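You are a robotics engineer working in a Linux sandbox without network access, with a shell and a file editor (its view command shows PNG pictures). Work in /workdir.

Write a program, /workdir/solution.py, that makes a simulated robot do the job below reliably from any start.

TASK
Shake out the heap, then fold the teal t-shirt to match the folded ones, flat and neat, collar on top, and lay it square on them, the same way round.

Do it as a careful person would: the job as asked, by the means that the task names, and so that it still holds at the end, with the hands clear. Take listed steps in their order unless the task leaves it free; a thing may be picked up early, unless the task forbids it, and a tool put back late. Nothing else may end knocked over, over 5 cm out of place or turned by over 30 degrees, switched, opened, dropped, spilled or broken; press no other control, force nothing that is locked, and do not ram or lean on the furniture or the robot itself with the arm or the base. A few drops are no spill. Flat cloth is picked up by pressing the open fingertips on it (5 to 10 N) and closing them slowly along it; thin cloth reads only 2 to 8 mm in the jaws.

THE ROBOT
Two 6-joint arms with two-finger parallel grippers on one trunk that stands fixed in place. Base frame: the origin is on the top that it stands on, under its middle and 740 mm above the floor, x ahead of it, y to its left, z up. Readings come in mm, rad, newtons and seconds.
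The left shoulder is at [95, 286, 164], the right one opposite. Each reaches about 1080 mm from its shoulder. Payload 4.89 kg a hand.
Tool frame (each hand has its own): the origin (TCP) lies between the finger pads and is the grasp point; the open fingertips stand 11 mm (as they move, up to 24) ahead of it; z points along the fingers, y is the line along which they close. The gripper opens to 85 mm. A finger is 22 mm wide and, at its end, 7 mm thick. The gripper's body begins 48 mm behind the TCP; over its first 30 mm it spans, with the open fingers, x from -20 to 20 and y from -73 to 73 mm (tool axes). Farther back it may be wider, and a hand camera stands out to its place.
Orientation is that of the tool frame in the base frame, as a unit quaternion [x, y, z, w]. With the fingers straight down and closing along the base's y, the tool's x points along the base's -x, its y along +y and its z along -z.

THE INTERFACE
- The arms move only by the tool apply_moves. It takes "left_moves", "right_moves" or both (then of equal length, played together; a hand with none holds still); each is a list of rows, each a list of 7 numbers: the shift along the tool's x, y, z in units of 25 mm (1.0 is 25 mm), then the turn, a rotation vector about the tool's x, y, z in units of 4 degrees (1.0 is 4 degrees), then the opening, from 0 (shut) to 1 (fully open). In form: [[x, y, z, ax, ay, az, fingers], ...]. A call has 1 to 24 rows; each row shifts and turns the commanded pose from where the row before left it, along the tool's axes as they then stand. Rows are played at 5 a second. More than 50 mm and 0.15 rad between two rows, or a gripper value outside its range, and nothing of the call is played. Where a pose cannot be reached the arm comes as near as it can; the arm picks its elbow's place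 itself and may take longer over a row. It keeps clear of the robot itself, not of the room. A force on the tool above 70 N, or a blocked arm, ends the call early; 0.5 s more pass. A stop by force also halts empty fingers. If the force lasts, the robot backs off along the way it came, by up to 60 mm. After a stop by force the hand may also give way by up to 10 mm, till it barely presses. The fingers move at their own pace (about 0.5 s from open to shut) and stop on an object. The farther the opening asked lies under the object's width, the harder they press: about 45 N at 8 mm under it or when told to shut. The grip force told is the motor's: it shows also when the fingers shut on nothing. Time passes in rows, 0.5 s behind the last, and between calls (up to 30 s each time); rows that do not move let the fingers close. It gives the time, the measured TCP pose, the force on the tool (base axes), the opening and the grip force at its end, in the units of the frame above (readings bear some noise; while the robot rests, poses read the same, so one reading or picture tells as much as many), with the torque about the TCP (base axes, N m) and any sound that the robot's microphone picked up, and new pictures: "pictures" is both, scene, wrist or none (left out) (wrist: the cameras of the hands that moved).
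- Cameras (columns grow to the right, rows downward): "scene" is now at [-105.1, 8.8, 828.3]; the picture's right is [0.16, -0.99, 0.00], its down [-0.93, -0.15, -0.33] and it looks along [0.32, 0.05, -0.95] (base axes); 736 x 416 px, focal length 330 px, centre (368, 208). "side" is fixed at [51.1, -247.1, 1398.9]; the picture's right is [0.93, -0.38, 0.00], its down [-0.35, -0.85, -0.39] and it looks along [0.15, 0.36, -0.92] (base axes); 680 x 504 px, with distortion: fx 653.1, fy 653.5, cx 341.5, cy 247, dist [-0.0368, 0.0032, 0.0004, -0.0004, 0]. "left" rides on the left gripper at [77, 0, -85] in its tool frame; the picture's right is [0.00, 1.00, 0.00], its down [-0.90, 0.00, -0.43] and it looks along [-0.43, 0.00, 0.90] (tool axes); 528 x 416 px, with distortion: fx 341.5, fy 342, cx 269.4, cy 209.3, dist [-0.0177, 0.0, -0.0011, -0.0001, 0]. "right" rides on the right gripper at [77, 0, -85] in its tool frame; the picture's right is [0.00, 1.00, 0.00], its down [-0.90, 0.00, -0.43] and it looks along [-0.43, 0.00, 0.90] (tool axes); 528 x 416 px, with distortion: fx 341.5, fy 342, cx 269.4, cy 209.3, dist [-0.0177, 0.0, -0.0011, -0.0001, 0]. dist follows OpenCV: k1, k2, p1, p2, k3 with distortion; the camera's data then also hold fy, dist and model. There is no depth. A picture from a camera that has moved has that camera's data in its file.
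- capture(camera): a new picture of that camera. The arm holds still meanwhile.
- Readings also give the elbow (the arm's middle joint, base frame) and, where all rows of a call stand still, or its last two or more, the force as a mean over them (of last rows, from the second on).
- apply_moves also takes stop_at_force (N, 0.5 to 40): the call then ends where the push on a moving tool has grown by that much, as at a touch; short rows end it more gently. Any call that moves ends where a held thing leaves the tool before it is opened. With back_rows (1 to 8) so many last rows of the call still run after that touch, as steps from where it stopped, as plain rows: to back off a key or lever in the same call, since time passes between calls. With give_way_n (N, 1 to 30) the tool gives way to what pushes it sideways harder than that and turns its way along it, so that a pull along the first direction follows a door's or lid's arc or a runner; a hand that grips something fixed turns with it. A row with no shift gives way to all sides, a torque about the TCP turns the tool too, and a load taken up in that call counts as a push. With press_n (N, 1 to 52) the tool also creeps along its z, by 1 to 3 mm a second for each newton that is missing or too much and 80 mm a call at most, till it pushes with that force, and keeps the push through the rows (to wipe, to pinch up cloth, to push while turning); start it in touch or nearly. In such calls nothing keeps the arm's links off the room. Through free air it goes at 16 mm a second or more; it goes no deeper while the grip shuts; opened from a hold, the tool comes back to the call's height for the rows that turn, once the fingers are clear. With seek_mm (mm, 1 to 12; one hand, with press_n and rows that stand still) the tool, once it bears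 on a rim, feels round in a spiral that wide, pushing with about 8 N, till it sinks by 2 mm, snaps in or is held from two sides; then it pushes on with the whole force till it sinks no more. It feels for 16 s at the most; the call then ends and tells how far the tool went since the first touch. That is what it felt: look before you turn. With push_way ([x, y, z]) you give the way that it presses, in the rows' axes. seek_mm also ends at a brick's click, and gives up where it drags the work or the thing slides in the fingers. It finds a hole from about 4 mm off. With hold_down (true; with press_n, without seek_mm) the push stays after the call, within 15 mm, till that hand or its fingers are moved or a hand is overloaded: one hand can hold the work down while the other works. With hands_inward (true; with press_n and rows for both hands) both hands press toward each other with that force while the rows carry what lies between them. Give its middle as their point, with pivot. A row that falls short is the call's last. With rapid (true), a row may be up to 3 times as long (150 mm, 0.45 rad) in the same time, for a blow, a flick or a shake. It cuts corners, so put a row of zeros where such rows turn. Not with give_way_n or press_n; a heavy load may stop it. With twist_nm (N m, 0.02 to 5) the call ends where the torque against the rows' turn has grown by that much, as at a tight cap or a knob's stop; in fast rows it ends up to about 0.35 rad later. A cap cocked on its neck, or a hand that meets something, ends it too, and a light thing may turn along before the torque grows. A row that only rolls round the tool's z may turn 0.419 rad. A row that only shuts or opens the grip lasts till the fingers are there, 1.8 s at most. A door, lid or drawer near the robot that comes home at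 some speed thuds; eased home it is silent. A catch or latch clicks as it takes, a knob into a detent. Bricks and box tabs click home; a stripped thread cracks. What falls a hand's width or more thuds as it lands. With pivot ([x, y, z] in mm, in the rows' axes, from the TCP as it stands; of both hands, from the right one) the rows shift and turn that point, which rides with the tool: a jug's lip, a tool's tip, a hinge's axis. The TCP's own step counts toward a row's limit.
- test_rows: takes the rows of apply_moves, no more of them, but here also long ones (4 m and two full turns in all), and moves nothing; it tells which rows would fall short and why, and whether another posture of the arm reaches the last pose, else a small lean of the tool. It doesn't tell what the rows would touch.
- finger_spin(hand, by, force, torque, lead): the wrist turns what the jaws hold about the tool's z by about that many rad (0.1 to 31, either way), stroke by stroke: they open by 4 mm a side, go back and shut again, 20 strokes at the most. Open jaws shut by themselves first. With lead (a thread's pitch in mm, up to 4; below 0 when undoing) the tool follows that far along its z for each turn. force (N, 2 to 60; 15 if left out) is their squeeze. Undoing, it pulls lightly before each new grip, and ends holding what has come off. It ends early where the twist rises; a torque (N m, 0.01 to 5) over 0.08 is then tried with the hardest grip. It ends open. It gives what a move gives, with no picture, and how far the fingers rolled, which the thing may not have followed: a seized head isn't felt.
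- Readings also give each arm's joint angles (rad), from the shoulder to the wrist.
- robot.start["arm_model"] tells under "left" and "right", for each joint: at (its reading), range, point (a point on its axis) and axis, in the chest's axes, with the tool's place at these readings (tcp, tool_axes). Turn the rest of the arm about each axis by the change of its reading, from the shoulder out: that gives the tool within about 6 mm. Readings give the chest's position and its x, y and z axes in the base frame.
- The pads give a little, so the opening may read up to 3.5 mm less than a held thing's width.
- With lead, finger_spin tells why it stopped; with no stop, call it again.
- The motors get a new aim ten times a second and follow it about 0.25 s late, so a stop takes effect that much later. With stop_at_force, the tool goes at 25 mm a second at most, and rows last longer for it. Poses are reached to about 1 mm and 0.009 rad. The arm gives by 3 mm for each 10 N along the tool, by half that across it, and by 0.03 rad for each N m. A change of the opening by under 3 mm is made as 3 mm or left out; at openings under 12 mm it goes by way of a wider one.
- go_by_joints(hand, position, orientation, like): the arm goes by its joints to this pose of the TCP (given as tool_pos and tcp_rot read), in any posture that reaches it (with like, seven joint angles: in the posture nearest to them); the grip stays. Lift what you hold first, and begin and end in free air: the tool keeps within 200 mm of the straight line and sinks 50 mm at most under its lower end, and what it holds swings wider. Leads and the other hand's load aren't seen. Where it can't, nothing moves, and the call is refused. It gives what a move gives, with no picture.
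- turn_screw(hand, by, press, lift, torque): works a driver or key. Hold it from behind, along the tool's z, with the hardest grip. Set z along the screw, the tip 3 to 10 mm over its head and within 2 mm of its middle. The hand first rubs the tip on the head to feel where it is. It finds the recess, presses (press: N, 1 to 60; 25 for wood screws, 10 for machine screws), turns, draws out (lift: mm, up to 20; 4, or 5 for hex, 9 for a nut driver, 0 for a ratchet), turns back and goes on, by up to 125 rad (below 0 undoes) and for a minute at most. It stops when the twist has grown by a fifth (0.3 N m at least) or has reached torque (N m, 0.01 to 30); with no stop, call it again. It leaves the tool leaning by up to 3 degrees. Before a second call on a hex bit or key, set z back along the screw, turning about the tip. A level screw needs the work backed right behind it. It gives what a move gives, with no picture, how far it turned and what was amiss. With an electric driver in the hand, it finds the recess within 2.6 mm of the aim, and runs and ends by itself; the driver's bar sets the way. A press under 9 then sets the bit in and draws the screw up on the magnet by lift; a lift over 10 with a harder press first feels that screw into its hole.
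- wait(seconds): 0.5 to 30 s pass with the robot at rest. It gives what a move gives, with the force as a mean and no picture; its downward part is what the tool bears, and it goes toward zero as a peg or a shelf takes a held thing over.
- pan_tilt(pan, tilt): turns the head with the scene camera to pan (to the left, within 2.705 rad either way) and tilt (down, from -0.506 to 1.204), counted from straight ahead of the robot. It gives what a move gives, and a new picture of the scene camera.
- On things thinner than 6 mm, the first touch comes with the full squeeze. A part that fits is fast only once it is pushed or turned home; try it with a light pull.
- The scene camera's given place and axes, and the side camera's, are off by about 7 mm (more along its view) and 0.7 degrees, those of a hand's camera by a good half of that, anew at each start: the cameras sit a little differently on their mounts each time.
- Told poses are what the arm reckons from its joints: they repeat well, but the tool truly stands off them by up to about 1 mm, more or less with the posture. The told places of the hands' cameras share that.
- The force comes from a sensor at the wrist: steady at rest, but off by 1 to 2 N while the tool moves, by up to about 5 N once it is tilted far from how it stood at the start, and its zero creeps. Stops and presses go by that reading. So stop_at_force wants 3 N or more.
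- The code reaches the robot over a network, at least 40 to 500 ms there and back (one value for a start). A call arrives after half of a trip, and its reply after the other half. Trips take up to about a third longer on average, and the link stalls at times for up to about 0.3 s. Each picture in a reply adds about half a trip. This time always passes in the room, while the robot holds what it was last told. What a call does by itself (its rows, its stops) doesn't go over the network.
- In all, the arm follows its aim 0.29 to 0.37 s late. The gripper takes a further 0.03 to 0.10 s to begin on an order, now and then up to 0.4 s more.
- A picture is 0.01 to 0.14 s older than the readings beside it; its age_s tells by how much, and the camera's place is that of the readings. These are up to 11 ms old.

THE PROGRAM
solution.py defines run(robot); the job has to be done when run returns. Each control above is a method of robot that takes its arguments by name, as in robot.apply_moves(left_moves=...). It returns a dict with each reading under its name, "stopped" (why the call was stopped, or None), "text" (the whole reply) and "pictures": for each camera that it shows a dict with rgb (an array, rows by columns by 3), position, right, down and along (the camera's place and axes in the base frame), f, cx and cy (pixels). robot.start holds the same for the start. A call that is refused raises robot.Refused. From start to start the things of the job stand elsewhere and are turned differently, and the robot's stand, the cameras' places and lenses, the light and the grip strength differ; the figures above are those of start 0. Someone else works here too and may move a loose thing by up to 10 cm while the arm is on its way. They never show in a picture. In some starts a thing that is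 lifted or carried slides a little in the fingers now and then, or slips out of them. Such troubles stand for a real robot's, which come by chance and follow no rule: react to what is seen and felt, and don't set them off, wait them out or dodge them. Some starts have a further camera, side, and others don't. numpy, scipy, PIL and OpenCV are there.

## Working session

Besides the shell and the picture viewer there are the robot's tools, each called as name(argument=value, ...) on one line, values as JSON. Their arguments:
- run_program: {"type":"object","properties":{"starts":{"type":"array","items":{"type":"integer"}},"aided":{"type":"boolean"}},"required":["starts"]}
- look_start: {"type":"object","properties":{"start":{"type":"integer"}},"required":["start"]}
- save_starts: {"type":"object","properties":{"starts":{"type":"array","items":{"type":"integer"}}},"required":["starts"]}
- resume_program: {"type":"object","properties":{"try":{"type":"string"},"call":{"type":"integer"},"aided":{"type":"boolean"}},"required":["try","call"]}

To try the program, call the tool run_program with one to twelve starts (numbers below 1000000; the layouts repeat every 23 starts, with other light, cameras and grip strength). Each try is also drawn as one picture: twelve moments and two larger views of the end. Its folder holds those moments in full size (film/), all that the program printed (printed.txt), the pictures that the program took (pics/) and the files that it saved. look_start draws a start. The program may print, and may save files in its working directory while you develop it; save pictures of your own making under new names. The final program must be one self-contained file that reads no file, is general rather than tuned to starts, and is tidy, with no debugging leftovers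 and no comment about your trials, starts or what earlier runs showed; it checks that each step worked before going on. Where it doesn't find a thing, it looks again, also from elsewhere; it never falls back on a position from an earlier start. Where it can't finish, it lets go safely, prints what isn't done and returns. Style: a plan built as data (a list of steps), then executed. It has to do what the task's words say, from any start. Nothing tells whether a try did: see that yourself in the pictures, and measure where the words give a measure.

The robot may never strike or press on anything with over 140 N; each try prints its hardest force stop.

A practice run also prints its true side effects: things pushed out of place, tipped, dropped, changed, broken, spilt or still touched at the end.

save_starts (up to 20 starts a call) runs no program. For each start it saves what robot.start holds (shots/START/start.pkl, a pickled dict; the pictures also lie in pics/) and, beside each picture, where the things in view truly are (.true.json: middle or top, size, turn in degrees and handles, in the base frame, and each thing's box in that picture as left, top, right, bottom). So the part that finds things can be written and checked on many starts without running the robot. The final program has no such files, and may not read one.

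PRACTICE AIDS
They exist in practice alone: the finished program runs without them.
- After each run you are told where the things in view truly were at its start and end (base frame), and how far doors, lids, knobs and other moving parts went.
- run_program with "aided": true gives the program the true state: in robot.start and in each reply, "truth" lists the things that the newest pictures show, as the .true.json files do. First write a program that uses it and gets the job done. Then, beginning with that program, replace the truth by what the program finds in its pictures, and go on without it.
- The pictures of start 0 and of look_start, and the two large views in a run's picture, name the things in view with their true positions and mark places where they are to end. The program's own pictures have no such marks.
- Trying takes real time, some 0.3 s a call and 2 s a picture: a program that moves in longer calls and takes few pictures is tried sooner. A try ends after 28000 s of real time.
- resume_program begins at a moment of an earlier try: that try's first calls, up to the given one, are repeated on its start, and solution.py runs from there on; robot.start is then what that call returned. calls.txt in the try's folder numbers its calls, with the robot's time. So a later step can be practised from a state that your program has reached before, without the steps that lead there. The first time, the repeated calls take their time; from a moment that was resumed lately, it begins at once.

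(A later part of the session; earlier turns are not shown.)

```bash
cd /workdir; cat src/j_job.py
```

```text
# ---------------------------------------------------------------- the job

BODY = both_sides(HALF_EDGE[8:11], 12)
HEM = resampled(np.array([[-240.0, 150.0], [-240.0, -150.0]]), 12)
SHOULDERS = both_sides(HALF_EDGE[:5], 12)
ENDS = np.vstack([HEM, SHOULDERS])[abs(np.vstack([HEM, SHOULDERS])[:, 1]) < 85]
OPEN_SIDE, FOLDED_SIDE = resampled(HALF_EDGE[8:11], 10), Frame((0, FOLD_LINE), FOLD_TAPER)(np.outer(range(-220, 160, 10), [1, 0]))
FIRST_ARCS, LATER_ARCS = (150, 130), (195, 172, 150)
MOST_TOIL, MOST_LAYS, ROPE_AREA, HALF_DIAGONAL, STICKS_OUT, SLEEVES_OUT = 15, 3, 5e4, 264.0, FOLD_LINE + 38, 222.0

# How the shirt last hung: by what, at which half span, over which frame it was laid and where the hands let go.
Hung = collections.namedtuple("Hung", "by half frame ends", defaults=(None, None, None))


class Spoilt(Trouble):
    """The shirt lies so that trying the same step again is of no use."""


class Sight:
    """The shirt as it was seen from above."""

    def __init__(self, view, cloth):
        self.view, self.cloth = view, cloth
        self.line, self.depth, self.clear = outline(cloth), depth_in(cloth), depth_in(view.seen)

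    def grip_at(self, index, reach=26.0):
        """A place for a pinch inside a point of the outline: the middle of the cloth within reach of it."""
        return GRID[self.cloth & (norm(GRID - self.line[index]) < reach)].mean(0)

    def yaw_at(self, index):
        return bearing(self.line[(index + 8) % len(self.line)] - self.line[index - 8])

    def ink(self):
        return area(grown(self.cloth, -8) & self.view.seen & ~self.view.teal & ~self.view.wood)

    def face_up(self):
        return self.ink() > 300

    def sides(self, middle, arc, face_up=False):
        """The indices that far along the outline from an index: the one on the wearer's left first, where that is the neck."""
        return [(middle + side * int(arc / CELL)) % len(self.line) for side in ((-1, 1) if face_up else (1, -1))]

    def peaks(self, score, apart):
        """Indices on the outline with the highest scores, each well apart from those before it."""
        while np.isfinite(score.max()):
            index = int(np.argmax(score))
            yield index
            score = np.where(norm(self.line - self.line[index]) < apart, -np.inf, score)

    def tips(self, reach, count):
        """Indices of the sharp corners that reach farthest."""
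        return list(itertools.islice(self.peaks(reach + 35 * np.minimum(bends(self.line, 24.0), 1.6), 35), count))


class Worker(Eyes):
    """Finds the shirt on the table and handles it."""

    def __init__(self, robot):
        super().__init__(robot)
        self.site = self.trail = self.lane = self.bed = self.sight = self.region = None
        self.lowest = 0.0

    def cloth_in(self, view, near):
        """The shirt's mask in a view: the teal near a place that is not the pile's."""
        cloths = [blob for blob in blobs(solid(view.hide(self.site.pile_box)) & (self.site.table > -120)) if area(blob) > 2500]
        if not cloths:
            raise Trouble("the shirt is not seen")
        return max(cloths, key=lambda blob: area(blob & (norm(GRID - near) < 300)) + 0.01 * area(blob))

    def expect(self, frame, shape, lowest=0.0):
        """Notes where the shirt is being laid, and on which side of the frame its part that hung lowest will lie."""
        points = frame(resampled(np.vstack([shape, shape[:1]]), 70))
        self.region, self.lowest = points[sample(self.site.table, points) > -40], frame.angle + lowest

    def see(self, height=4.0):
        """The shirt, seen anew unless it has not been touched since."""
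        if self.sight is None:
            if self.region is None:
                self.travel(ASIDE, opening=dict.fromkeys(HANDS, 1.0))
                rough = self.cloth_in(self.head_view((300, 0, 0), 15.0), self.lane.origin)
                self.region = outline(grown(hull(rough), 60), 70)
            points, self.region = self.region, None
            view = self.look(points, height)
            cloth = self.cloth_in(view, points.mean(0))
            unseen = grown(cloth, 8) & ~view.seen & (self.site.free > 12) & (self.site.board > 30)
            if area(unseen) > 500:
                view.add(self.look(GRID[unseen].mean(0) + rim(np.array([120, 120]), 60), height).hide(self.site.pile_box))
                cloth = self.cloth_in(view, points.mean(0))
            self.sight, self.region = Sight(view, cloth), outline(grown(hull(cloth), 30), 70)
        return self.sight

    def locate_pile(self, table, places, top=PILE_TOP):
        for place in places:
            pile = measure_pile(self.look(place + rim(PILE_HALF + 45, 60), top - 5))
            if pile is not None:
                self.site = Site(table, pile)
                self.keep_off = self.site.pile_rods
                return
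        raise Trouble("the pile is not seen")

    def holds(self, hand):
        return self.opening[hand] == 0 and self.width(hand) > 1.0

    def check_hold(self, hands):
        if not all(self.holds(hand) for hand in hands):
            raise Trouble("the cloth is not in the fingers")

    def approach(self, poses, others=ASIDE, floor=120.0):
        """Brings the opened fingers down to the first of each hand's poses."""
        if not poses:
            raise Trouble("the arms have no room to take the cloth there")
        self.sight = None
        hover = {hand: (stops[0][0] + HOVER * UP, stops[0][1]) for hand, stops in poses.items()}
        self.travel({**others, **hover}, floor, opening=dict.fromkeys(poses, PINCH_OPENING / 85))
        self.go(legs(poses, None, 1))

    def squeeze(self, hands, anchor=None):
        """Presses the fingertips on the cloth and shuts them; the finger nearer to an anchor point stays where it is."""
        rows, widths = {}, np.linspace(PINCH_OPENING, 12.5, 5)
        for hand in hands:
            side = 0 if anchor is None else np.sign(self.axes(hand)[:2, 1] @ (anchor - self.tip(hand)[:2]))
            closing = [[0, side * (widths[0] - widths[1]) / 50, 0, 0, 0, 0, width / 85] for width in widths]
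            rows[hand] = [[0] * 6 + [widths[0] / 85], *closing, [0] * 7]
        self.send(rows, press_n=PINCH_FORCE)
        self.check_hold(hands)

    def pinch(self, poses, anchor=None, **options):
        """Pinches the cloth at the first of each hand's poses, and returns the rest of them."""
        self.approach(poses, **options)
        self.squeeze(poses, anchor)
        return legs(poses, 1)

    def take(self, lead, poses):
        """Pinches the cloth with both hands, one of them first where it has a lead; returns the rest of the poses."""
        if lead:
            self.go(self.pinch(lead), speed=200)
            self.pinch({hand: stops for hand, stops in poses.items() if hand not in lead}, others={}, floor=200.0)
        else:
            self.pinch(poses)
        return legs(poses, 1)

    def put(self, poses, speed):
        """Carries the cloth through the poses, lets go at the last but one and draws off toward the last."""
        self.go(legs(poses, None, -1), speed=speed)
        self.grip(dict.fromkeys(poses, 0.4))
        with contextlib.suppress(Trouble):
            self.go(legs(poses, -1))

    def shake(self, hands, way, slack=np.zeros(3)):
        """Swings the hands to and fro along a level direction, after each has given the cloth some slack."""
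        stroke = at(90 * way, 30)
        if self.track_room(self.lines({hand: [(self.place(hand) + stroke, self.axes(hand))] for hand in hands})) < 0:
            stroke = -80 * UP
        shifts = [0 * stroke] + [stroke, 0 * stroke, -stroke, 0 * stroke] * 2 + [0 * stroke] * 2
        self.send({hand: [[*self.axes(hand).T @ shift / 25, 0, 0, 0, 0] for shift in [-SIDE[hand] * slack] + shifts]
                   for hand in hands}, rapid=True)
        self.check_hold(hands)

    def hang(self, poses):
        """Lifts the shirt through the poses, draws it taut on the way to the last of them and shakes it.

        Returns half the span at which it was taut."""
        self.go(legs(poses, None, -1), speed=350)
        self.check_hold(HANDS)
        self.go(legs(poses, -1), stop_at_force=3, speed=60)
        self.check_hold(HANDS)
        span = self.tip("left") - self.tip("right")
        self.shake(HANDS, -perp(unit(span[:2])), 10 * unit(span))
        return norm(span) / 2

    def lay(self, poses):
        self.go(legs(poses, None, 1), rest=3)
        self.check_hold(HANDS)
        self.put(legs(poses, 1), 240)

    def lay_line(self, poses):
        """Hangs the shirt from one hand, shakes it and lays it along the trail."""
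        self.go(legs(poses, None, 2), speed=400)
        self.check_hold(poses)
        self.expect(self.trail, CORNERS * [TRAIL_HALF + 50, 110], np.pi)
        self.shake(poses, self.trail.axes[0])
        self.put(legs(poses, 2), 300)

    def push(self, poses):
        """Sets the open fingertips down beside the board and shoves it along."""
        (hand, (above, down, *_)), = poses.items()
        self.travel({**ASIDE, hand: above}, 160.0, opening=dict.fromkeys(HANDS, 1.0))
        self.go({hand: [(down[0] + 70 * UP, down[1])]})
        self.go({hand: [down]}, stop_at_force=8)
        landed = self.place(hand)[2] < down[0][2] + 2.5
        if landed:
            self.go(legs(poses, 2, 3), stop_at_force=30)
        self.go({hand: [(place + at((self.place(hand) - poses[hand][2][0])[:2], 0), axes) for place, axes in poses[hand][3:]]})
        if not landed:
            raise Trouble("the fingers do not get down beside the board")

    def let_go(self):
        """Lowers what the hands hold onto the table, opens them and lifts them off it."""
        holding = tuple(hand for hand in HANDS if self.holds(hand) and self.tip(hand)[2] > 150)
        shut = [hand for hand in HANDS if self.opening[hand] < 0.9]
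        with contextlib.suppress(Trouble):
            if holding:
                self.region, self.lowest = None, self.lane.angle
                middle = np.mean([self.tip(hand)[:2] for hand in holding], 0)
                for end in (-60, 30):
                    poses = self.onward(holding, [[Station(at(0.7 * (self.tip(hand)[:2] - middle) + self.lane([along, 0]), z), self.yaw(hand))
                                                   for along, z in ((FAR_END - 80, self.tip(hand)[2]), (end, 70))] for hand in holding], TURNS_ROUND)
                    if poses:
                        self.go(poses)
                        break
        with contextlib.suppress(Trouble):
            if shut:
                self.sight = None
                self.grip(dict.fromkeys(shut, 0.5))
                self.shift({hand: max(5.0, 150 - self.tip(hand)[2]) * UP for hand in shut})
        self.unwind()


class Job(Worker):
    """The steps of the job. Each checks what it began with or left, and raises Trouble where that is amiss."""

    def __init__(self, robot):
        super().__init__(robot)
        self.home = self.aside = self.shirt = self.lift = None
        self.pushed, self.on_pile, self.hung, self.toil, self.lays = False, False, Hung("nothing"), 0, 0

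    def choose_places(self, site):
        self.lane, self.bed = choose_lane(site), choose_bed(site)
        self.trail = self.lane and self.bed and choose_trail(self.site, self.lane)
        return self.trail is not None

    def survey(self):
        self.keep_off = self.sight = None
        self.travel(ASIDE, opening=dict.fromkeys(HANDS, 1.0))
        view = self.head_view((300, 0, 0), 0.0)
        rough = find_pile(view.level(PILE_TOP - 5))
        self.locate_pile(find_table(view), ([] if rough is None else [rough.origin]) + [np.array([330.0, y]) for y in (400, -400, 0)])
        self.home = self.home or self.site.pile
        self.aside = next((site.pile.origin for site in roomy_sites(self.site)[:4] if self.choose_places(site)), None)
        if self.aside is None:
            raise Trouble("no place on the table is fit for folding")
        self.region = outline(grown(hull(self.cloth_in(view, self.lane.origin)), 60), 70)

    def move_board(self, goal, cloth=None):
        """Pushes the board with its pile, square to how it first stood, until it is seen near the goal."""
        for _ in range(5):
            self.locate_pile(self.site.table, [self.site.pile.origin, goal], PILE_TOP + 20 * self.on_pile)
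            site = Site(self.site.table, Frame(self.site.pile.origin, self.home.angle))
            pushes = plan_pushes(site, goal) or plan_pushes(site, goal, 30.0)
            if not pushes:
                return
            (_, (start, axes), (end, _), *_), = pushes[0].values()
            if cloth and sample(cloth.depth, start + np.outer([-46, 46], axes[:, 1])).max() > -8:
                raise Spoilt("the shirt lies where the board has to be pushed")
            self.pushed = True
            self.push(pushes[0])
            self.site = Site(site.table, Frame(site.pile.origin + (end - start)[:2] * (1 - PUSH_RUN_UP / norm(end - start)), site.pile.angle))

    def make_room(self):
        if norm(self.site.pile.origin - self.aside) > 45:
            self.move_board(self.aside, self.see())
            if not self.choose_places(self.site):
                raise Trouble("there is no room for folding")
            self.aside = self.site.pile.origin

    def put_back(self):
        if self.pushed:
            self.move_board(self.home.origin)
            if norm(self.site.pile.origin - self.home.origin) > 35:
                raise Trouble("the board is not back in its place")

    def lift_heap(self):
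        """Takes the top layer near the shirt's middle, feeling down for it step by step, and shakes the shirt out from there."""
        base, self.on_pile = PILE_TOP * self.on_pile, False
        if base:
            spots = self.site.pile(self.dice.uniform(-50, 50, (12, 2)))
        else:
            depth, middle = np.minimum(self.see().depth, self.site.free - 20), GRID[self.see().cloth].mean(0)
            spots = GRID[depth >= min(45.0, 0.7 * depth.max())]
            spots = [spots[np.argmin(norm(spots - middle - self.dice.normal(size=2) * scatter))] for scatter in range(15, 75, 5)]
        plans = (self.site.plan([trail_way(self.trail, pinch_at(spot, 0.0, base + 34))], [TURNS_ROUND])[1] for spot in spots)
        poses = next((poses for poses in plans if poses), None)
        self.approach(poses)
        hand, = poses
        for drop in (12, 11, 0):
            self.grip({hand: 0.0})
            if self.holds(hand):
                break
            self.shift({hand: -max(drop, 1) * UP}, opening={hand: PINCH_OPENING / 85})
        else:
            if base:
                raise Trouble("the shirt is not on the pile")
            self.squeeze(poses)
        self.lay_line(legs(poses, 1))

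    def hang_by_tip(self):
        """Shakes the shirt out from the tip that hung lowest, so that it lies with two opposite corners at its ends."""
        sight = self.see()
        for tip in sight.tips(sight.line @ heading(self.lowest), 5):
< truncated lines 302-308 >
...f the shirt can be taken")

    def neck_in(self, sight):
        """The index of the neck on the outline, or None where the shoulders do not show."""
        printed = find_print(sight.view, sight.cloth)
        expected, due = printed and printed(HALF_EDGE[0]), self.hung.by == "hem" or self.hung.frame is self.bed
        if due and not printed:
            along, across = self.hung.frame.local(sight.line).T
            expected = sight.line[np.argmax(along - 2 * abs(across))]
        neck, misfit = find_neck(sight.line, expected)
        width = np.ptp(sight.line @ unit(np.subtract(*sight.line[sight.sides(neck, 110)])))
        return neck if (misfit < 3.2 if due else misfit < 2.4 and area(sight.cloth) > 8e4 and width > 330) else None

    def shoulder_takes(self, sight, order=1):
        """Takes at the shoulders, if they show; with order 1 the wearer's left one comes first."""
        neck = self.neck_in(sight)
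        for arc in () if neck is None else LATER_ARCS if self.lays or area(sight.cloth) > 1.45e5 else FIRST_ARCS:
            spots = sight.sides(neck, order * arc, sight.face_up())
            yaws = [sight.yaw_at(spot) for spot in spots]
            grips = sight.line[spots] + 8 * np.array([perp(heading(yaw)) for yaw in yaws])
            turns = [self.site.pinch_turns(grip, yaw, EDGE_TURNS) for grip, yaw in zip(grips, yaws)]
            if all(turns):
                yield Take(grips, yaws, turns, None)

    def hem_takes(self, sight):
        """Takes at the hem's corners, if it shows: first the one that will leave the shirt with the right face up for its bed."""
        misfit, middle, half = find_hem(sight.line, self.lowest)
        yaw = bearing(sight.line[(middle + 50) % len(sight.line)] - sight.line[middle - 50])
        printed, due = find_print(sight.view, sight.cloth), self.hung.by == "shoulders"
        face_up = sight.face_up() if due else printed is not None and np.sin(printed.angle - yaw) > 0.3
        grips = np.array([sight.grip_at(index) for index in sight.sides(middle, -half, face_up != bool(reversal(self.bed)))])
        for order, inward in ((1, perp(heading(yaw))), (-1, None)) if misfit < (7.7 if due else 5.0) else ():
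            turns = [self.site.pinch_turns(grip, yaw, corner_turns(-np.sign((grip - grips.mean(0)) @ heading(yaw)))) for grip in grips[::order]]
            if all(turns):
                yield Take(grips[::order], [yaw, yaw], turns, inward)

    def tip_takes(self, sight, near):
        """Takes at the tip that hung lowest and at the one farthest from it, or at the nearer one of those last held."""
        pairs = []
        for first, low in enumerate(sight.tips(sight.line @ heading(self.lowest), 3)):
            reach = norm(sight.line - sight.line[low])
            if near:
                reach = -norm(sight.line - self.hung.ends[np.argmin(norm(self.hung.ends - sight.line[low]))])
            pairs += [(first + second, low, other) for second, other in enumerate(sight.tips(reach, 4))]
        for _, *pair in sorted(pairs):
            pair.sort(key=lambda index: -sight.line[index] @ perp(heading(self.lane.angle / 2)))
            grips, yaws = np.array([sight.grip_at(index, 30) for index in pair]), [sight.yaw_at(index) for index in pair]
            turns = [self.site.pinch_turns(grip, yaw, TURNS_ROUND) for grip, yaw in zip(grips, yaws)]
            if all(turns) and norm(grips[0] - grips[1]) > 130:
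                yield Take(grips, yaws, turns, None)

    def takes(self, sight):
        """All takes for spreading the shirt with their names, the most promising first."""
        kinds = [("hem", self.hem_takes(sight)), ("shoulders", self.shoulder_takes(sight, -1)), ("shoulders", self.shoulder_takes(sight))]
        if self.hung.by == "far tips" and self.hung.half < HALF_DIAGONAL:
            kinds.append(("near tips", self.tip_takes(sight, True)))
        kinds.append(("far tips", self.tip_takes(sight, False)))
        return ((name, take) for name, takes in kinds for take in takes)

    def spread_once(self, sight):
        """Takes the shirt with both hands, stretches it, shakes it and spreads it on the lane."""
        for by, take in self.takes(sight):
            lift = plan_lift(self.site, take, self.lane, lane_ways)
            if lift:
                break
        else:
            raise Spoilt("the shirt cannot be taken with both hands")
        self.toil, self.lays = self.toil + (3 if "tips" in by else 1), 0
        poses = self.take(*lift)
        self.hung = Hung("nothing")
        half = self.hang(poses)
        for share, turns in ((1.0, TURNS_ROUND[:3]), (0.8, TURNS_ROUND[:3]), (0.7, (1.5, -1.5, 2.4, -2.4, 0.0))):
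            for _, ways in spreading_options(self.site, self.lane, [self.yaw(hand) for hand in HANDS], share * (half - 8)):
                poses = self.onward(HANDS, ways, turns)
                if poses:
                    self.expect(self.lane, np.vstack([LANE_EDGE, LANE_EDGE[::-1] * [1, -1]]) * [1.12, 1.25])
                    self.lay(poses)
                    by = "far tips" if by == "hem" and not 133 < half < 193 else by
                    self.hung = Hung(by, half, self.lane, np.array([way[-2].tip[:2] for way in ways]))
                    return
        raise Trouble("the arms have no room to spread the shirt")

    def plan_lay(self, sight):
        """Plans the lift by the shoulders that leads onto the bed, and tells whether there is one."""
        lifts = (plan_lift(self.site, take, self.bed, shoulder_ways) for take in self.shoulder_takes(sight) if self.lays < MOST_LAYS)
        self.lift = next((lift for lift in lifts if lift), None)
        return self.lift is not None

    def spread_out(self):
        """Goes from corners to corners until the shoulders can be taken."""
        while not self.plan_lay(self.see()):
            if self.toil >= MOST_TOIL or ("tips" in self.hung.by and area(self.see().cloth) < ROPE_AREA):
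                raise Spoilt("the shirt is still tangled")
            self.spread_once(self.see())

    def lay_flat(self):
        """Takes the shirt by its shoulders, shakes it and lays it face down on its bed."""
        self.toil, self.lays = self.toil + 1, self.lays + 1
        poses, hands, count = self.take(*self.lift), hands_for(self.bed), len(bed_ways(self.bed, (0, 0), 0)[0])
        self.hung = Hung("nothing")
        half = self.hang(legs(poses, None, -count))
        self.expect(self.bed, EDGE * 1.06, np.pi)
        ways = bed_ways(self.bed, squared([self.yaw(hand) for hand in hands], self.bed), half - 6)
        self.lay(self.onward(hands, ways) or legs(poses, -count))
        self.shirt, self.hung = self.bed, Hung("shoulders", half, self.bed)

    def in_sight(self, sight, model):
        """The points of a model of the shirt that are seen on the open table."""
        points = self.shirt(model)
        return model[(sample(self.site.free, points) > 5) & (sample(sight.clear, points) > 8)]

    def refit(self, sight, model):
        for scale in (20.0, 8.0):
            shown = self.in_sight(sight, model)
            if len(shown) < len(model) / 4:
                raise Spoilt("too little of the shirt is seen")
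            self.shirt, _ = fit_edge(sight.depth, shown, self.shirt, scale)

    def flatness(self, sight):
        """How far the sides, the hem and the shoulders lie off their places, the share in creases and the sleeves' reach."""
        self.refit(sight, np.vstack([BODY, HEM, SHOULDERS]))
        off = [np.percentile([0, *abs(sample(sight.depth, self.shirt(self.in_sight(sight, model))))], 90) for model in (BODY, HEM, SHOULDERS)]
        across = self.shirt.local(sight.line)[:, 1]
        sleeves = [(side * across).max() for side in (1, -1) if len(self.in_sight(sight, np.array([[90, side * SLEEVES_OUT]])))]
        return (*off, creases(sight.view, filled(self.shirt(CORNERS * [225, 150]))), min(sleeves, default=SLEEVES_OUT))

    def check_flat(self):
        sight = self.see()
        sides, hem, shoulders, creased, sleeves = self.flatness(sight)
        if sides > 14 or hem > 14 or shoulders > 18 or creased > 0.05 or sight.face_up():
            raise Spoilt("the shirt does not lie flat and face down")
        if sleeves < SLEEVES_OUT and self.lays < 2 and self.plan_lay(sight):
            raise Spoilt("a sleeve is rolled in")

    def fold(self, poses, toward, speed):
        """Pinches an edge without drawing the shirt along, and carries it over to where a mirror shows the pinch."""
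        rest = self.pinch(poses, self.shirt.origin)
        for hand, stops in rest.items():
            drift = (self.place(hand) - poses[hand][0][0])[:2]
            shares = np.minimum(1, np.arange(1, len(stops) + 1) / (len(stops) - 1))
            rest[hand] = [(place + at(drift - 2 * share * (drift @ toward) * toward, 0), axes) for (place, axes), share in zip(stops, shares)]
        self.put(rest, speed)

    def loose_grips(self, sight, side):
        """For the upper and the lower part of one side, where it sticks out beyond its fold: places to take it, best first."""
        (along, out), found = (self.shirt.local(sight.line) * [1, side]).T, []
        for region, best, slant in ((along > -70, 112, 0.5), (along <= -70, -260, 0.25)):
            score = np.where(region & (out > STICKS_OUT), out - slant * abs(along - best), -np.inf)
            grips = (sight.grip_at(index, 22) for index in sight.peaks(score, 25))
            found.append([self.shirt.local(grip) * [1, side] for grip in
                          itertools.islice((grip for grip in grips if self.site.pinch_turns(grip, self.shirt.angle)), 4)])
        return [grips for grips in found if grips]

    def fold_side(self, side):
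        """Folds the right side (-1) or, after it, the left one (1) onto the back."""
        for attempt in range(4):
            sight = self.see(8.0)
            edges = [FOLDED_SIDE if attempt else OPEN_SIDE, (FOLDED_SIDE if side > 0 else OPEN_SIDE) * [1, -1]]
            self.refit(sight, np.vstack([ENDS, *edges]) * [1, side])
            found = self.loose_grips(sight, side)
            if not found:
                return
            pairs = sorted(itertools.product(*map(enumerate, found)), key=lambda pair: sum(rank for rank, _ in pair))
            options = [[grip for _, grip in pair] for pair in pairs[:6]] + [[grip] for grips in found for grip in grips[:2]]
            plans = (self.site.plan(*side_ways(self.shirt, side, grips))[1] for grips in options)
            self.fold(next((poses for poses in plans if poses), None), self.shirt.axes[1], 140)
        raise Spoilt("the side does not stay folded")

    def box(self, sight, length):
        """The frame and the half sizes of the folded shirt, which has to be square and of about this half length."""
        frame, half, misses = fit_box(sight.line, self.shirt)
        if abs(half - [length, FOLD_LINE + 2]).max() > 16 or misses.max() > 24 or misses.min() < -32:
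            raise Spoilt("the shirt is not folded square")
        return frame, half

    def fold_half(self):
        sight = self.see(8.0)
        self.shirt, half = self.box(sight, 230)
        local = self.shirt.local(sight.line)
        hem = local[local[:, 0] < 30 - half[0]]
        corners = [[hem[np.argsort(abs(hem[:, 1] - 0.78 * across))[:8], 0].mean(), across] for across in (hem[:, 1].max(), hem[:, 1].min())]
        self.fold(plan_half_fold(self.site, self.shirt, np.array(corners), local[:, 0].max())[1], self.shirt.axes[0], 160)
        self.expect(self.shirt, CORNERS * [160, 150] + [117, 0])

    def stack(self):
        self.locate_pile(self.site.table, [self.site.pile.origin])
        packet, half = self.box(self.see(18.0), PILE_HALF[0])
        poses = self.pinch(plan_stack(self.site, Frame(packet([-half[0], 0]), packet.angle))[1], packet.origin)
        self.go(legs(poses, None, -5), speed=180, rest=2)
        self.check_hold(HANDS)
        self.on_pile = True
        self.put(legs(poses, -5), 120)

    def neatness(self):
        """Of the shirt on the pile: where its collar lies, its turn, how far its edges lie beyond the pile's and how far a part sticks out."""
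        pile = self.site.pile
        view = self.look(pile(rim(PILE_HALF + 70, 60)), PILE_TOP + 15)
        cloths = blobs(solid(view) & filled(pile(CORNERS * (PILE_HALF + 120))))
        printed = cloths and find_print(view, cloths[0])
        if not printed:
            raise Spoilt("the print is not on top")
        box, half, misses = fit_box(outline(cloths[0]), pile)
        beyond = (abs(pile.local(box(CORNERS * half))) - PILE_HALF).max()
        return (*pile.local(printed(HALF_EDGE[0])), wrap(printed.angle + np.pi - pile.angle), beyond, misses.max())

    def check_stack(self):
        along, across, turn, beyond, out = self.neatness()
        if abs(along - COLLAR_AT) > 25 or abs(across) > 24 or abs(turn) > 0.17 or beyond > 22 or out > 13:
            raise Spoilt("the shirt does not lie neatly on the pile")


Step = collections.namedtuple("Step", "name action tries back")
PLAN = [
    Step("survey the table", Job.survey, 3, "survey the table"),
    Step("shake out the heap", Job.lift_heap, 4, "survey the table"),
    Step("push the pile aside if room is short", Job.make_room, 3, "shake out the heap"),
    Step("shake it out from a tip", Job.hang_by_tip, 3, "shake out the heap"),
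    Step("spread it out", Job.spread_out, 3, "shake out the heap"),
    Step("lay it face down", Job.lay_flat, 1, "spread it out"),
    Step("check that it lies flat", Job.check_flat, 2, "spread it out"),
    Step("fold the right side in", lambda job: job.fold_side(-1), 3, "shake out the heap"),
    Step("fold the left side in", lambda job: job.fold_side(1), 3, "shake out the heap"),
    Step("fold it in half", Job.fold_half, 3, "shake out the heap"),
    Step("lay it on the pile", Job.stack, 3, "shake out the heap"),
    Step("check it on the pile", Job.check_stack, 3, "shake out the heap"),
    Step("push the pile back", Job.put_back, 3, "push the pile back"),
]
TIME_LIMIT, MOST_TROUBLES = 1500.0, 80


def run(robot):
    job, names = Job(robot), [step.name for step in PLAN]
    index, tries, troubles = 0, 0, 0
    while index < len(PLAN) and troubles < MOST_TROUBLES and job.now["clock"] < TIME_LIMIT:
        step = PLAN[index]
        try:
            step.action(job)
            index, tries = index + 1, 0
        except Trouble as trouble:
            print(f"{step.name}: {trouble}")
            job.let_go()
            tries, troubles = tries + 1, troubles + 1
            if isinstance(trouble, Spoilt) or tries >= step.tries:
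                index, tries = names.index(step.back), 0
    job.let_go()
    with contextlib.suppress(Trouble):
        if index < len(PLAN):
            job.put_back()
    with contextlib.suppress(Trouble):
        job.travel(DONE, opening=dict.fromkeys(HANDS, 1.0))
    if index < len(PLAN):
        print("Not done: " + "; ".join(names[index:]))
```

```bash
cd /workdir; sed -n 296,312p src/j_job.py; cat src/i_ways.py
```

```text
        self.lay_line(legs(poses, 1))

    def hang_by_tip(self):
        """Shakes the shirt out from the tip that hung lowest, so that it lies with two opposite corners at its ends."""
        sight = self.see()
        for tip in sight.tips(sight.line @ heading(self.lowest), 5):
            pinch = pinch_at(sight.grip_at(tip), sight.yaw_at(tip))
            turns = self.site.pinch_turns(pinch.tip[:2], pinch.yaw, TURNS_ROUND)
            poses = turns and self.site.plan([trail_way(self.trail, pinch)], [turns])[1]
            if poses:
                self.hung, self.toil, self.lays = Hung("one tip"), 0, 0
                return self.lay_line(self.pinch(poses))
        raise Spoilt("no tip of the shirt can be taken")

    def neck_in(self, sight):
        """The index of the neck on the outline, or None where the shoulders do not show."""
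        printed = find_print(sight.view, sight.cloth)


# ---------------------------------------------------------------- the ways that the job needs
# Where both hands hold one edge, the way on the left of their frame comes first.

PINCH_OPENING, PINCH_FORCE = 42.0, 7.0
HANG_HEIGHT, FULL_STRETCH, FAR_END, TRAIL_HALF = 520.0, 285.0, 200.0, 235.0
FOLD_LINE, FOLD_TAPER, FOLD_ROLL, FOLD_LEAN = 102.0, 0.012, 7.0, 0.6
HEM_OVER, STACK_HALF, SHIRT_HANG, PACKET_HANG, LANDING_AT = 27.0, 80.0, 445.0, 219.0, -116.0
PUSH_LEAN, PUSH_RUN_UP, PUSH_HEIGHT = 0.2, 24.0, 3.4
# A pinch at the folded hem: its turn, and how far it lies inside the hem and inside the side.
HEM_PINCHES = ((0.0, 9.0, 24.0), (np.pi / 4, 10.0, 11.0), (np.pi / 2, 13.0, 7.0))
EDGE_TURNS, TURNS_ROUND, EITHER_WAY = (0.0, 0.35, -0.35), (0.0, 0.8, -0.8, 1.57), (0.0, np.pi)
SPREAD_ENDS = ((-260, 230), (-260, 150), (-260, 105), (-160, 130), (-90, 130), (-30, 130), (30, 130))

Hold = collections.namedtuple("Hold", "frame half height yaws")
Take = collections.namedtuple("Take", "grips yaws turns inward")


def reversal(frame):
    """Half a turn for a frame that points back at the robot, else none."""
    return np.pi * (np.cos(frame.angle) < -0.3)


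def hands_for(frame):
    """The hands that work on the left and on the right of a frame."""
    return HANDS[::-1] if reversal(frame) else HANDS


def corner_turns(sense):
    """A corner may be pinched across either of its edges, or between them."""
    return tuple(sense * np.pi / 4 * np.arange(3))


def pinch_at(point, yaw, height=3.0):
    return Station(at(point, height), yaw, pinch=True)


def hold_of(points, height, yaws):
    """The hold of two hands at these points, the left one first."""
    span = points[0] - points[1]
    return Hold(Frame(np.mean(points, 0), bearing(span) - np.pi / 2), norm(span[:2]) / 2, height, np.array(yaws))


def squared(yaws, frame):
    """The yaws nearest to these with which the fingers close along a frame's first axis."""
    return yaws + wrap(2 * (frame.angle + np.pi / 2 - np.array(yaws))) / 2


def abreast(frame, yaws, stops):
    """Ways of both hands side by side. A stop is (along, height, half span, wrists' lean apart, fingers' lean ahead)."""
    return [[Station(at(frame([along, side * half]), height), yaw, np.array([0.3 * apart + ahead, -side * apart]) @ frame.axes)
             for along, height, half, apart, ahead in stops] for side, yaw in zip((1, -1), yaws)]


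def chained(*pairs):
    return [[station for pair in pairs for station in pair[k]] for k in range(2)]


def swung(start, end, apart=0.25):
    """Ways that carry both hands from one hold to another."""
    turn = wrap(end.frame.angle - start.frame.angle)
    pairs = []
    for share in np.linspace(0, 1, 3 + int(max(abs(turn), *abs(end.yaws - start.yaws)) / 0.9)):
        origin, half, height, yaws = ((1 - share) * a + share * b for a, b in
                                      zip((start.frame.origin, *start[1:]), (end.frame.origin, *end[1:])))
        pairs.append(abreast(Frame(origin, start.frame.angle + share * turn), yaws, [(0, height, half, 0.1 + (apart - 0.1) * share, 0)]))
    return chained(*pairs)


def leaving(way, toward):
    """A way with a last station that draws the opened fingers off the cloth."""
    return way + [way[-1]._replace(tip=way[-1].tip + at(25 * toward, 65))]


def laden(ways, beyond, length, floor):
    """The ways of two hands with cloth of a length hanging between them and some way beyond."""
    loads = []
    for left, right in zip(*ways):
        tops = np.linspace(left.tip, right.tip, 9) + np.outer(np.linspace(beyond, -beyond, 9), unit(left.tip - right.tip))
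        loads.append((tops - 50 * UP, np.c_[tops[:, :2], np.maximum(floor + 20, tops[:, 2] - length + 20)], np.full(9, 20.0)))
    return [[station._replace(load=load) for station, load in zip(way, loads)] for way in ways]


def first_plan(site, options, hands=None):
    """The cost and the poses of the first of several (penalty, ways, turns) that fits."""
    for penalty, ways, turns in options:
        cost, poses = site.plan(ways, turns, hands)
        if poses:
            return cost + penalty, poses
    return 100.0, None


def trail_way(trail, pinch):
    """From a pinch to hanging the shirt from one hand, and on to laying it down in a line, its lowest tip first."""
    top = trail([-TRAIL_HALF - 30, 0])
    stops = (at(0.7 * pinch.tip[:2] + 0.3 * top, 330), at(top, 590), at(trail([-15, 0]), 305), at(trail([TRAIL_HALF, 0]), 25))
    return leaving([pinch] + [Station(stop, pinch.yaw) for stop in stops], trail.axes[0])


def hanging_ways(start, frame, yaws, half, stretched):
    """From a hold on points twice half apart to hanging the shirt over a frame with slack, and on to a stretch."""
    high = Hold(frame, np.clip(half - 8, 70, stretched - 30), HANG_HEIGHT, np.array(yaws))
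    return chained(swung(start, high), abreast(frame, yaws, [(0, HANG_HEIGHT, stretched, 0.25, 0)]))


def lane_ways(lane, half, start, yaws):
    """From a hold to hanging the shirt over the lane."""
    return hanging_ways(start, Frame(lane([FAR_END - 70, 0]), lane.angle), yaws, half, FULL_STRETCH)


def spreading_ways(lane, yaws, half, end, end_half):
    """Lays the hanging shirt down toward the robot, so that what hangs lowest lies at the lane's far end."""
    start = FAR_END + HANG_HEIGHT - np.interp(half, [180, 250], [480, 385])
    end, end_half = max(end, start - HANG_HEIGHT + 25), min(half, end_half)
    halves = (half, min(half, end_half + 100), min(half, end_half + 15), end_half)
    stops = [(along, HANG_HEIGHT - start + along, span, 0.2, 0) for along, span in zip(np.linspace(start, end, 4), halves)]
    return [leaving(way, -lane.axes[0]) for way in abreast(lane, yaws, stops + [(end, 20, end_half, 0.15, 0)])]


def spreading_options(site, lane, yaws, half):
    """The spreading ways that end on the free table and keep the cloth off the posts, with their ranks by length."""
    for rank, end in enumerate(SPREAD_ENDS):
        ways = spreading_ways(lane, yaws, half, *end)
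        spans = np.linspace(*([station.tip for station in way[:-1]] for way in ways), 12)
        if sample(site.posts, spans).min() > 25 and sample(site.free, spans[[0, -1], -1]).min() > 15:
            yield rank, ways


def bed_ways(bed, yaws, half):
    """Lays the shirt that hangs by its shoulders on its bed, hem first."""
    end = 236 - 0.43 * half
    high = abreast(bed, yaws, [(end - SHIRT_HANG, SHIRT_HANG + 20, half, 0.2, 0), (end - 240, 300, half, 0.2, 0)])
    low = abreast(bed, yaws, [(end - 120, 200, half, 0.15, -0.1), (end - 38, 92, half, 0.1, -0.35), (end, 14, half, 0.05, -0.5)])
    return [leaving(way, bed.axes[0]) for way in chained(laden(high, 175 - half, SHIRT_HANG, 0), low)]


def shoulder_ways(bed, half, start, yaws):
    """From a hold on the shoulders to hanging the shirt over its bed and laying it there."""
    return chained(hanging_ways(start, Frame(bed([-40, 0]), bed.angle), yaws, half, 215), bed_ways(bed, yaws, half))


def plan_lift(site, take, frame, onward):
    """Poses for a take and for the ways onward(frame, half, hold, yaws) from it, or None.

    Where the arms would have to cross and the take has an inward way, one hand first carries its grip round the
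    other one: its poses come first."""
    grips, yaws, turns, inward = take
    start, hands = hold_of(grips, 130, yaws), hands_for(frame)
    half, square = start.half, squared(yaws, start.frame)
    pinches = [[pinch_at(grip, yaw)] for grip, yaw in zip(grips, yaws)]
    if abs(wrap(start.frame.angle - reversal(frame))) < 2.1:
        _, poses = site.plan(chained(pinches, onward(frame, half, start, square + wrap(frame.angle - start.frame.angle))), turns, hands)
        if poses:
            return None, poses
    found = []
    for first, second in ((0, 1), (1, 0)) if inward is not None else ():
        points, halfway, left_turns = np.array(grips), np.array(yaws), list(turns)
        points[first] = grips[second] + 170 * inward
        angle = hold_of(points, 0, yaws).frame.angle
        turn = wrap(angle - start.frame.angle) + wrap(frame.angle - angle)
        halfway[first] += turn / 2
        ways = onward(frame, half, hold_of(points, 130, halfway), square + turn)
        carried = [Station(at(grips[first], 100), yaws[first]), Station(at(points[first], 130), halfway[first])]
        _, lead = site.plan([pinches[first] + carried + ways[first][1:]], [turns[first]], (HANDS[first],))
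        if lead and abs(wrap(angle)) < 2.1:
            left_turns[first] = (yaw_of(lead[HANDS[first]][0][1]) - yaws[first],)
            cost, poses = site.plan(chained([ways[k][:1] if k == first else pinches[k] for k in range(2)], ways), left_turns, HANDS)
            if poses:
                found.append((cost, first, {hand: stops[:2] + poses[hand][:1] for hand, stops in lead.items()}, poses))
    return min(found)[2:] if found else None


def fold_way(start, end, yaw, rest_height):
    """Carries an edge over in an arc a little flatter than the flap's own."""
    toward, length = unit(end - start), norm(end - start)
    top = 0.36 * length
    arc = ((0.17, 0.7 * top + 6, -0.2), (0.5, top + 6, 0.2), (0.8, 0.6 * top + rest_height, 0.7), (1, rest_height, 1))
    return leaving([pinch_at(start, yaw)] + [Station(at(start + share * length * toward, z), yaw, -toward * FOLD_LEAN * lean)
                                             for share, z, lean in arc], toward)


def side_ways(shirt, side, grips):
    """Folds the points grips of one side, as (along, out), over the fold line; with the turns that their pinches allow."""
    line = Frame((0, FOLD_LINE + FOLD_ROLL), FOLD_TAPER)
    return ([fold_way(*shirt(np.array([grip, line(line.local(grip) * [1, -1])]) * [1, side]), shirt.angle, 16) for grip in grips],
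            [corner_turns(side) if along < -190 else EDGE_TURNS for along, _ in grips])


def plan_half_fold(site, shirt, corners, top):
    """Folds the hem, pinched near its corners, up to the top."""
    def way(corner, turn, along, inward):
        side = np.sign(corner[1])
        grip = corner + [along, -side * inward]
        return fold_way(shirt(grip), shirt([top + HEM_OVER - along, grip[1]]), shirt.angle + np.pi / 2 - side * turn, 26)

    pairs = sorted((left[0] + right[0], left, right) for left, right in itertools.product(HEM_PINCHES, repeat=2))
    return first_plan(site, ((turns, [way(corner, *pinch) for corner, pinch in zip(corners, pair)], None) for turns, *pair in pairs))


def stack_ways(fold, pile, most_lean):
    """Turns the packet over like a page, from the frame at the middle of its fold onto the pile."""
    yaws, landing = np.full(2, fold.angle + np.pi / 2), Frame(pile([LANDING_AT, 0]), pile.angle)
    turned = yaws + wrap(pile.angle - fold.angle)
    taken = abreast(fold, yaws, [(10, 12, STACK_HALF, 0.1, 0.24), (74, 170, STACK_HALF, 0.1, 0)])
    carried = swung(Hold(Frame(fold([124, 0]), fold.angle), STACK_HALF, 335, yaws),
                    Hold(Frame(landing([140, 0]), pile.angle), STACK_HALF, 335, turned), 0.1)
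    laid = abreast(landing, turned, [(along * PACKET_HANG, PILE_TOP + up * PACKET_HANG, STACK_HALF, 0.1, -most_lean * lean) for along, up, lean in
                                     ((0, 1.14, 0.3), (0.12, 0.92, 0.4), (0.5, 0.64, 0.6), (0.84, 0.28, 0.85), (1, 0.08, 1))])
    return [leaving([way[0]._replace(pinch=True, load=None)] + way[1:], pile.axes[0])
            for way in laden(chained(taken, carried, laid), 8, PACKET_HANG, PILE_TOP)]


def plan_stack(site, fold):
    options = itertools.product((None, [(0.0, -0.6), (0.0, 0.6)]), (FOLD_LEAN, 0.0))
    return first_plan(site, ((rank, stack_ways(fold, site.pile, lean), turns) for rank, (turns, lean) in enumerate(options)))


def plan_push(site, origin, shift):
    """Poses in which both open fingertips of a hand shove the board from an origin along one of its axes, or None."""
    way, best = unit(shift), (LEAST_ROOM, None)
    edge = origin - abs(site.pile.axes @ way) @ BOARD_HALF * way
    start, end = edge - PUSH_RUN_UP * way, edge + shift - 5 * way
    if sample(site.posts, np.linspace(start, end)[:, None] + np.outer([-46, 46], perp(way))).min() < 25:
        return None
    for hand, flip in itertools.product(HANDS, EITHER_WAY):
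        axes = fingers_down(bearing(way) + flip, PUSH_LEAN, bearing(way))
        poses = [(at(spot, height) - OPEN_TIP_AHEAD * axes[:, 2], axes) for spot, height in
                 ((start, 130), (start, PUSH_HEIGHT), (end, PUSH_HEIGHT), (end - 15 * way, 15), (end - 30 * way, 130))]
        q = inverse(hand, *through(poses, 6))
        room = min(own_room(hand, q).min(), room_between(links_at(hand, q), links_at(OTHER[hand], PARKED[OTHER[hand]])).min())
        if room > best[0] and np.abs(np.diff(q, axis=0)).max() < 1:
            best = (room, {hand: poses})
    return best[1]


def plan_pushes(site, goal, slack=15.0):
    """The pushes, two at most, that take the board from its place to near a goal, or None."""
    shifts = [length * axis for length, axis in zip(site.pile.local(goal), site.pile.axes) if abs(length) > slack]
    for order in (shifts, shifts[::-1]):
        origins = site.pile.origin + np.cumsum([np.zeros(2), *order], 0)
        pushes = [site.bears(origin + shift) and plan_push(site, origin, shift) for origin, shift in zip(origins, order)]
        if all(pushes):
            return pushes
    return None


# ---------------------------------------------------------------- choosing where to work

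WORK_MIDDLE, HEADINGS = np.array([330.0, 0.0]), np.radians(np.arange(-75, 76, 5))
SLEEVE_GRIPS = np.array([[120.0, 251.0], [85.0, 229.0], [165.0, 192.0], [50.0, 205.0], [20.0, 163.0], [-20.0, 161.0]])
CORNER_GRIP, SHOULDER_GRIP = np.array([-222.0, 162.0]), np.array([180.0, 160.0])
LANE_EDGE = np.array([[FAR_END + 10, 0], [FAR_END + 10, 190], [40, 220], [-80, 140], [-220, 100], [-220, 0]])


def both_sides(points, step=None):
    points = np.atleast_2d(points) if step is None else resampled(points, step)
    return np.vstack([points, points * [1, -1]])


def spread_over(edge):
    """Points on a closed edge and all over its inside."""
    return np.vstack([edge * share for share in (1.0, 0.75, 0.5, 0.2)])


def ranked_frames(site, needs, angles, stride=3):
    """Frames that meet needs best. A need is (distances, points, margin wanted, lack that costs 1)."""
    cells = np.argwhere((site.free > 90) & (norm(GRID - WORK_MIDDLE) < 380))
    cells = cells[(cells % stride == 0).all(1)]
    origins, found = GRID[tuple(cells.T)], []
    for angle in angles:
        cost = 0.3 * (wrap(2 * angle) / 2) ** 2 + (norm(origins - WORK_MIDDLE) / 280) ** 2
        for distances, points, margin, lack in needs:
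            spots = cells[:, None] + np.round(Frame((0, 0), angle)(points) / CELL).astype(int)
            least = distances[tuple(np.clip(spots, 0, np.array(distances.shape) - 1).T)].min(0)
            cost += (np.maximum(0, margin - least) / lack) ** 2
        for _ in range(4):
            best = np.argmin(cost)
            found.append((cost[best], Frame(origins[best], angle)))
            cost = np.where(norm(origins - origins[best]) < 16, np.inf, cost)
    return sorted(found, key=lambda entry: entry[0])


def cheapest(frames, efforts, enough=4):
    """The frame that costs least once the arms' efforts there are counted in, or None."""
    found = []
    for cost, frame in frames[:120]:
        if len(found) >= enough or (found and cost > min(found)[0] - 0.5):
            break
        for effort in efforts(frame):
            cost += 0.25 * effort
            if effort >= 100:
                break
        else:
            found.append((cost, len(found), frame))
    return min(found)[2] if found else None


def lane_frames(site, stride=3):
    edge, far = both_sides(LANE_EDGE, 35), both_sides(LANE_EDGE[:3], 35)
    needs = [(site.table, edge, 22, 20), (site.board, far, 25, 35), (site.board, edge, 0, 45),
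             (site.posts, spread_over(far), 70, 35), (site.posts, spread_over(edge), 0, 60), (site.posts, both_sides(SPREAD_ENDS[3]), 120, 60)]
    return ranked_frames(site, needs, HEADINGS[abs(HEADINGS) < 1.1], stride)


def bed_frames(site, stride=3):
    body, sleeves, strip = both_sides(HALF_EDGE[8:], 30), both_sides(HALF_EDGE[4:9], 30), rim(np.array([234.0, 112.0]), 30)
    grips = both_sides([SHOULDER_GRIP, CORNER_GRIP])
    needs = [(site.table, np.vstack([body, grips]), 25, 15), (site.table, both_sides(HALF_EDGE[2]), -10, 15), (site.table, sleeves, 0, 50),
             (site.board, strip, 4, 10), (site.board, body, 5, 25), (site.board, sleeves, 5, 120), (site.board, grips, 30, 15),
             (site.posts, spread_over(np.vstack([body, sleeves])), 10, 5), (site.free, np.vstack([body, sleeves]), 45, 70)]
    return ranked_frames(site, needs, HEADINGS + reversal(site.pile), stride)


def choose_lane(site):
    """Where the shirt is shaken out and spread."""
    def efforts(lane):
        yaws, grips = np.full(2, lane.angle + np.pi / 2), lane(both_sides([FAR_END - 30, 160]))
        pinches = [[pinch_at(grip, yaws[0])] for grip in grips]
        yield site.plan(chained(pinches, lane_ways(lane, 160, hold_of(grips, 130, yaws), yaws)), [EDGE_TURNS] * 2, HANDS)[0]
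        for half in (160, 270):
            yield first_plan(site, ((0.7 * rank, ways, [EITHER_WAY] * 2) for rank, ways in spreading_options(site, lane, yaws, half)), HANDS)[0]

    return cheapest(lane_frames(site), efforts)


def choose_trail(site, lane):
    """Where the shirt is laid down in a line; the frame's first axis points the way of the hand, toward the pile's side."""
    def directed(frame):
        return Frame(frame.origin, frame.angle + np.copysign(np.pi / 2, frame.local(site.pile.origin)[1]))

    def efforts(frame):
        yaws, grips = np.full(2, frame.angle), frame(both_sides([0, TRAIL_HALF]))
        yield site.plan([trail_way(directed(frame), pinch_at(directed(frame)([-120, 0]), frame.angle))], [TURNS_ROUND])[0]
        pinches = [[pinch_at(grip, frame.angle)] for grip in grips]
        yield site.plan(chained(pinches, lane_ways(lane, TRAIL_HALF, hold_of(grips, 130, yaws), yaws)), [TURNS_ROUND] * 2, HANDS)[0]

    line = both_sides(np.array([[0, 0], [0, TRAIL_HALF]]), 40)
    best = cheapest(ranked_frames(site, [(site.free, line, 100, 30)], HEADINGS[abs(HEADINGS) < 1.1]), efforts, 2)
    return best and directed(best)


def choose_bed(site):
    """Where the shirt is laid flat and folded."""
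    def efforts(bed):
        yaws, hands = np.full(2, bed.angle + np.pi / 2), hands_for(bed)
        yield site.plan(bed_ways(bed, yaws, 170), [EITHER_WAY] * 2, hands)[0]
        yield plan_half_fold(site, bed, both_sides([-240.0, 108.0]), 234)[0]
        yield plan_stack(site, Frame(bed([15, 0]), bed.angle))[0]
        for side in (1, -1):
            free = [grip for grip in SLEEVE_GRIPS if site.pinch_turns(bed(grip * [1, side]), bed.angle)]
            yield first_plan(site, ((2 * rank, *side_ways(bed, side, [grip, CORNER_GRIP])) for rank, grip in enumerate(free[:3])))[0]
        retake = [[pinch_at(grip, yaws[0]), Station(at(grip, 130), yaws[0])] for grip in bed(both_sides(SHOULDER_GRIP))]
        yield min(6, site.plan(retake, [EDGE_TURNS] * 2, hands)[0])

    return cheapest(bed_frames(site), efforts)


def roomy_sites(site):
    """The site as it is and as it would be with the board pushed aside, the one with most room for least pushing first."""
    found = []
    for offset in itertools.product(range(-240, 241, 60), repeat=2):
        goal = site.pile(offset)
        if norm(goal - WORK_MIDDLE) + 1 > norm(site.pile.origin - WORK_MIDDLE) and plan_pushes(site, goal) is not None:
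            moved = Site(site.table, Frame(goal, site.pile.angle))
            if plan_pushes(moved, site.pile.origin) is not None:
                reach = max(norm(goal - SHOULDER[hand][:2]) for hand in HANDS)
                found.append((bed_frames(moved, 8)[0][0] + lane_frames(moved, 8)[0][0] + 0.8 * np.count_nonzero(offset)
                              + norm(offset) / 400 + (max(0, reach - 950) / 40) ** 2, len(found), moved))
    return [moved for _, _, moved in sorted(found)]
```

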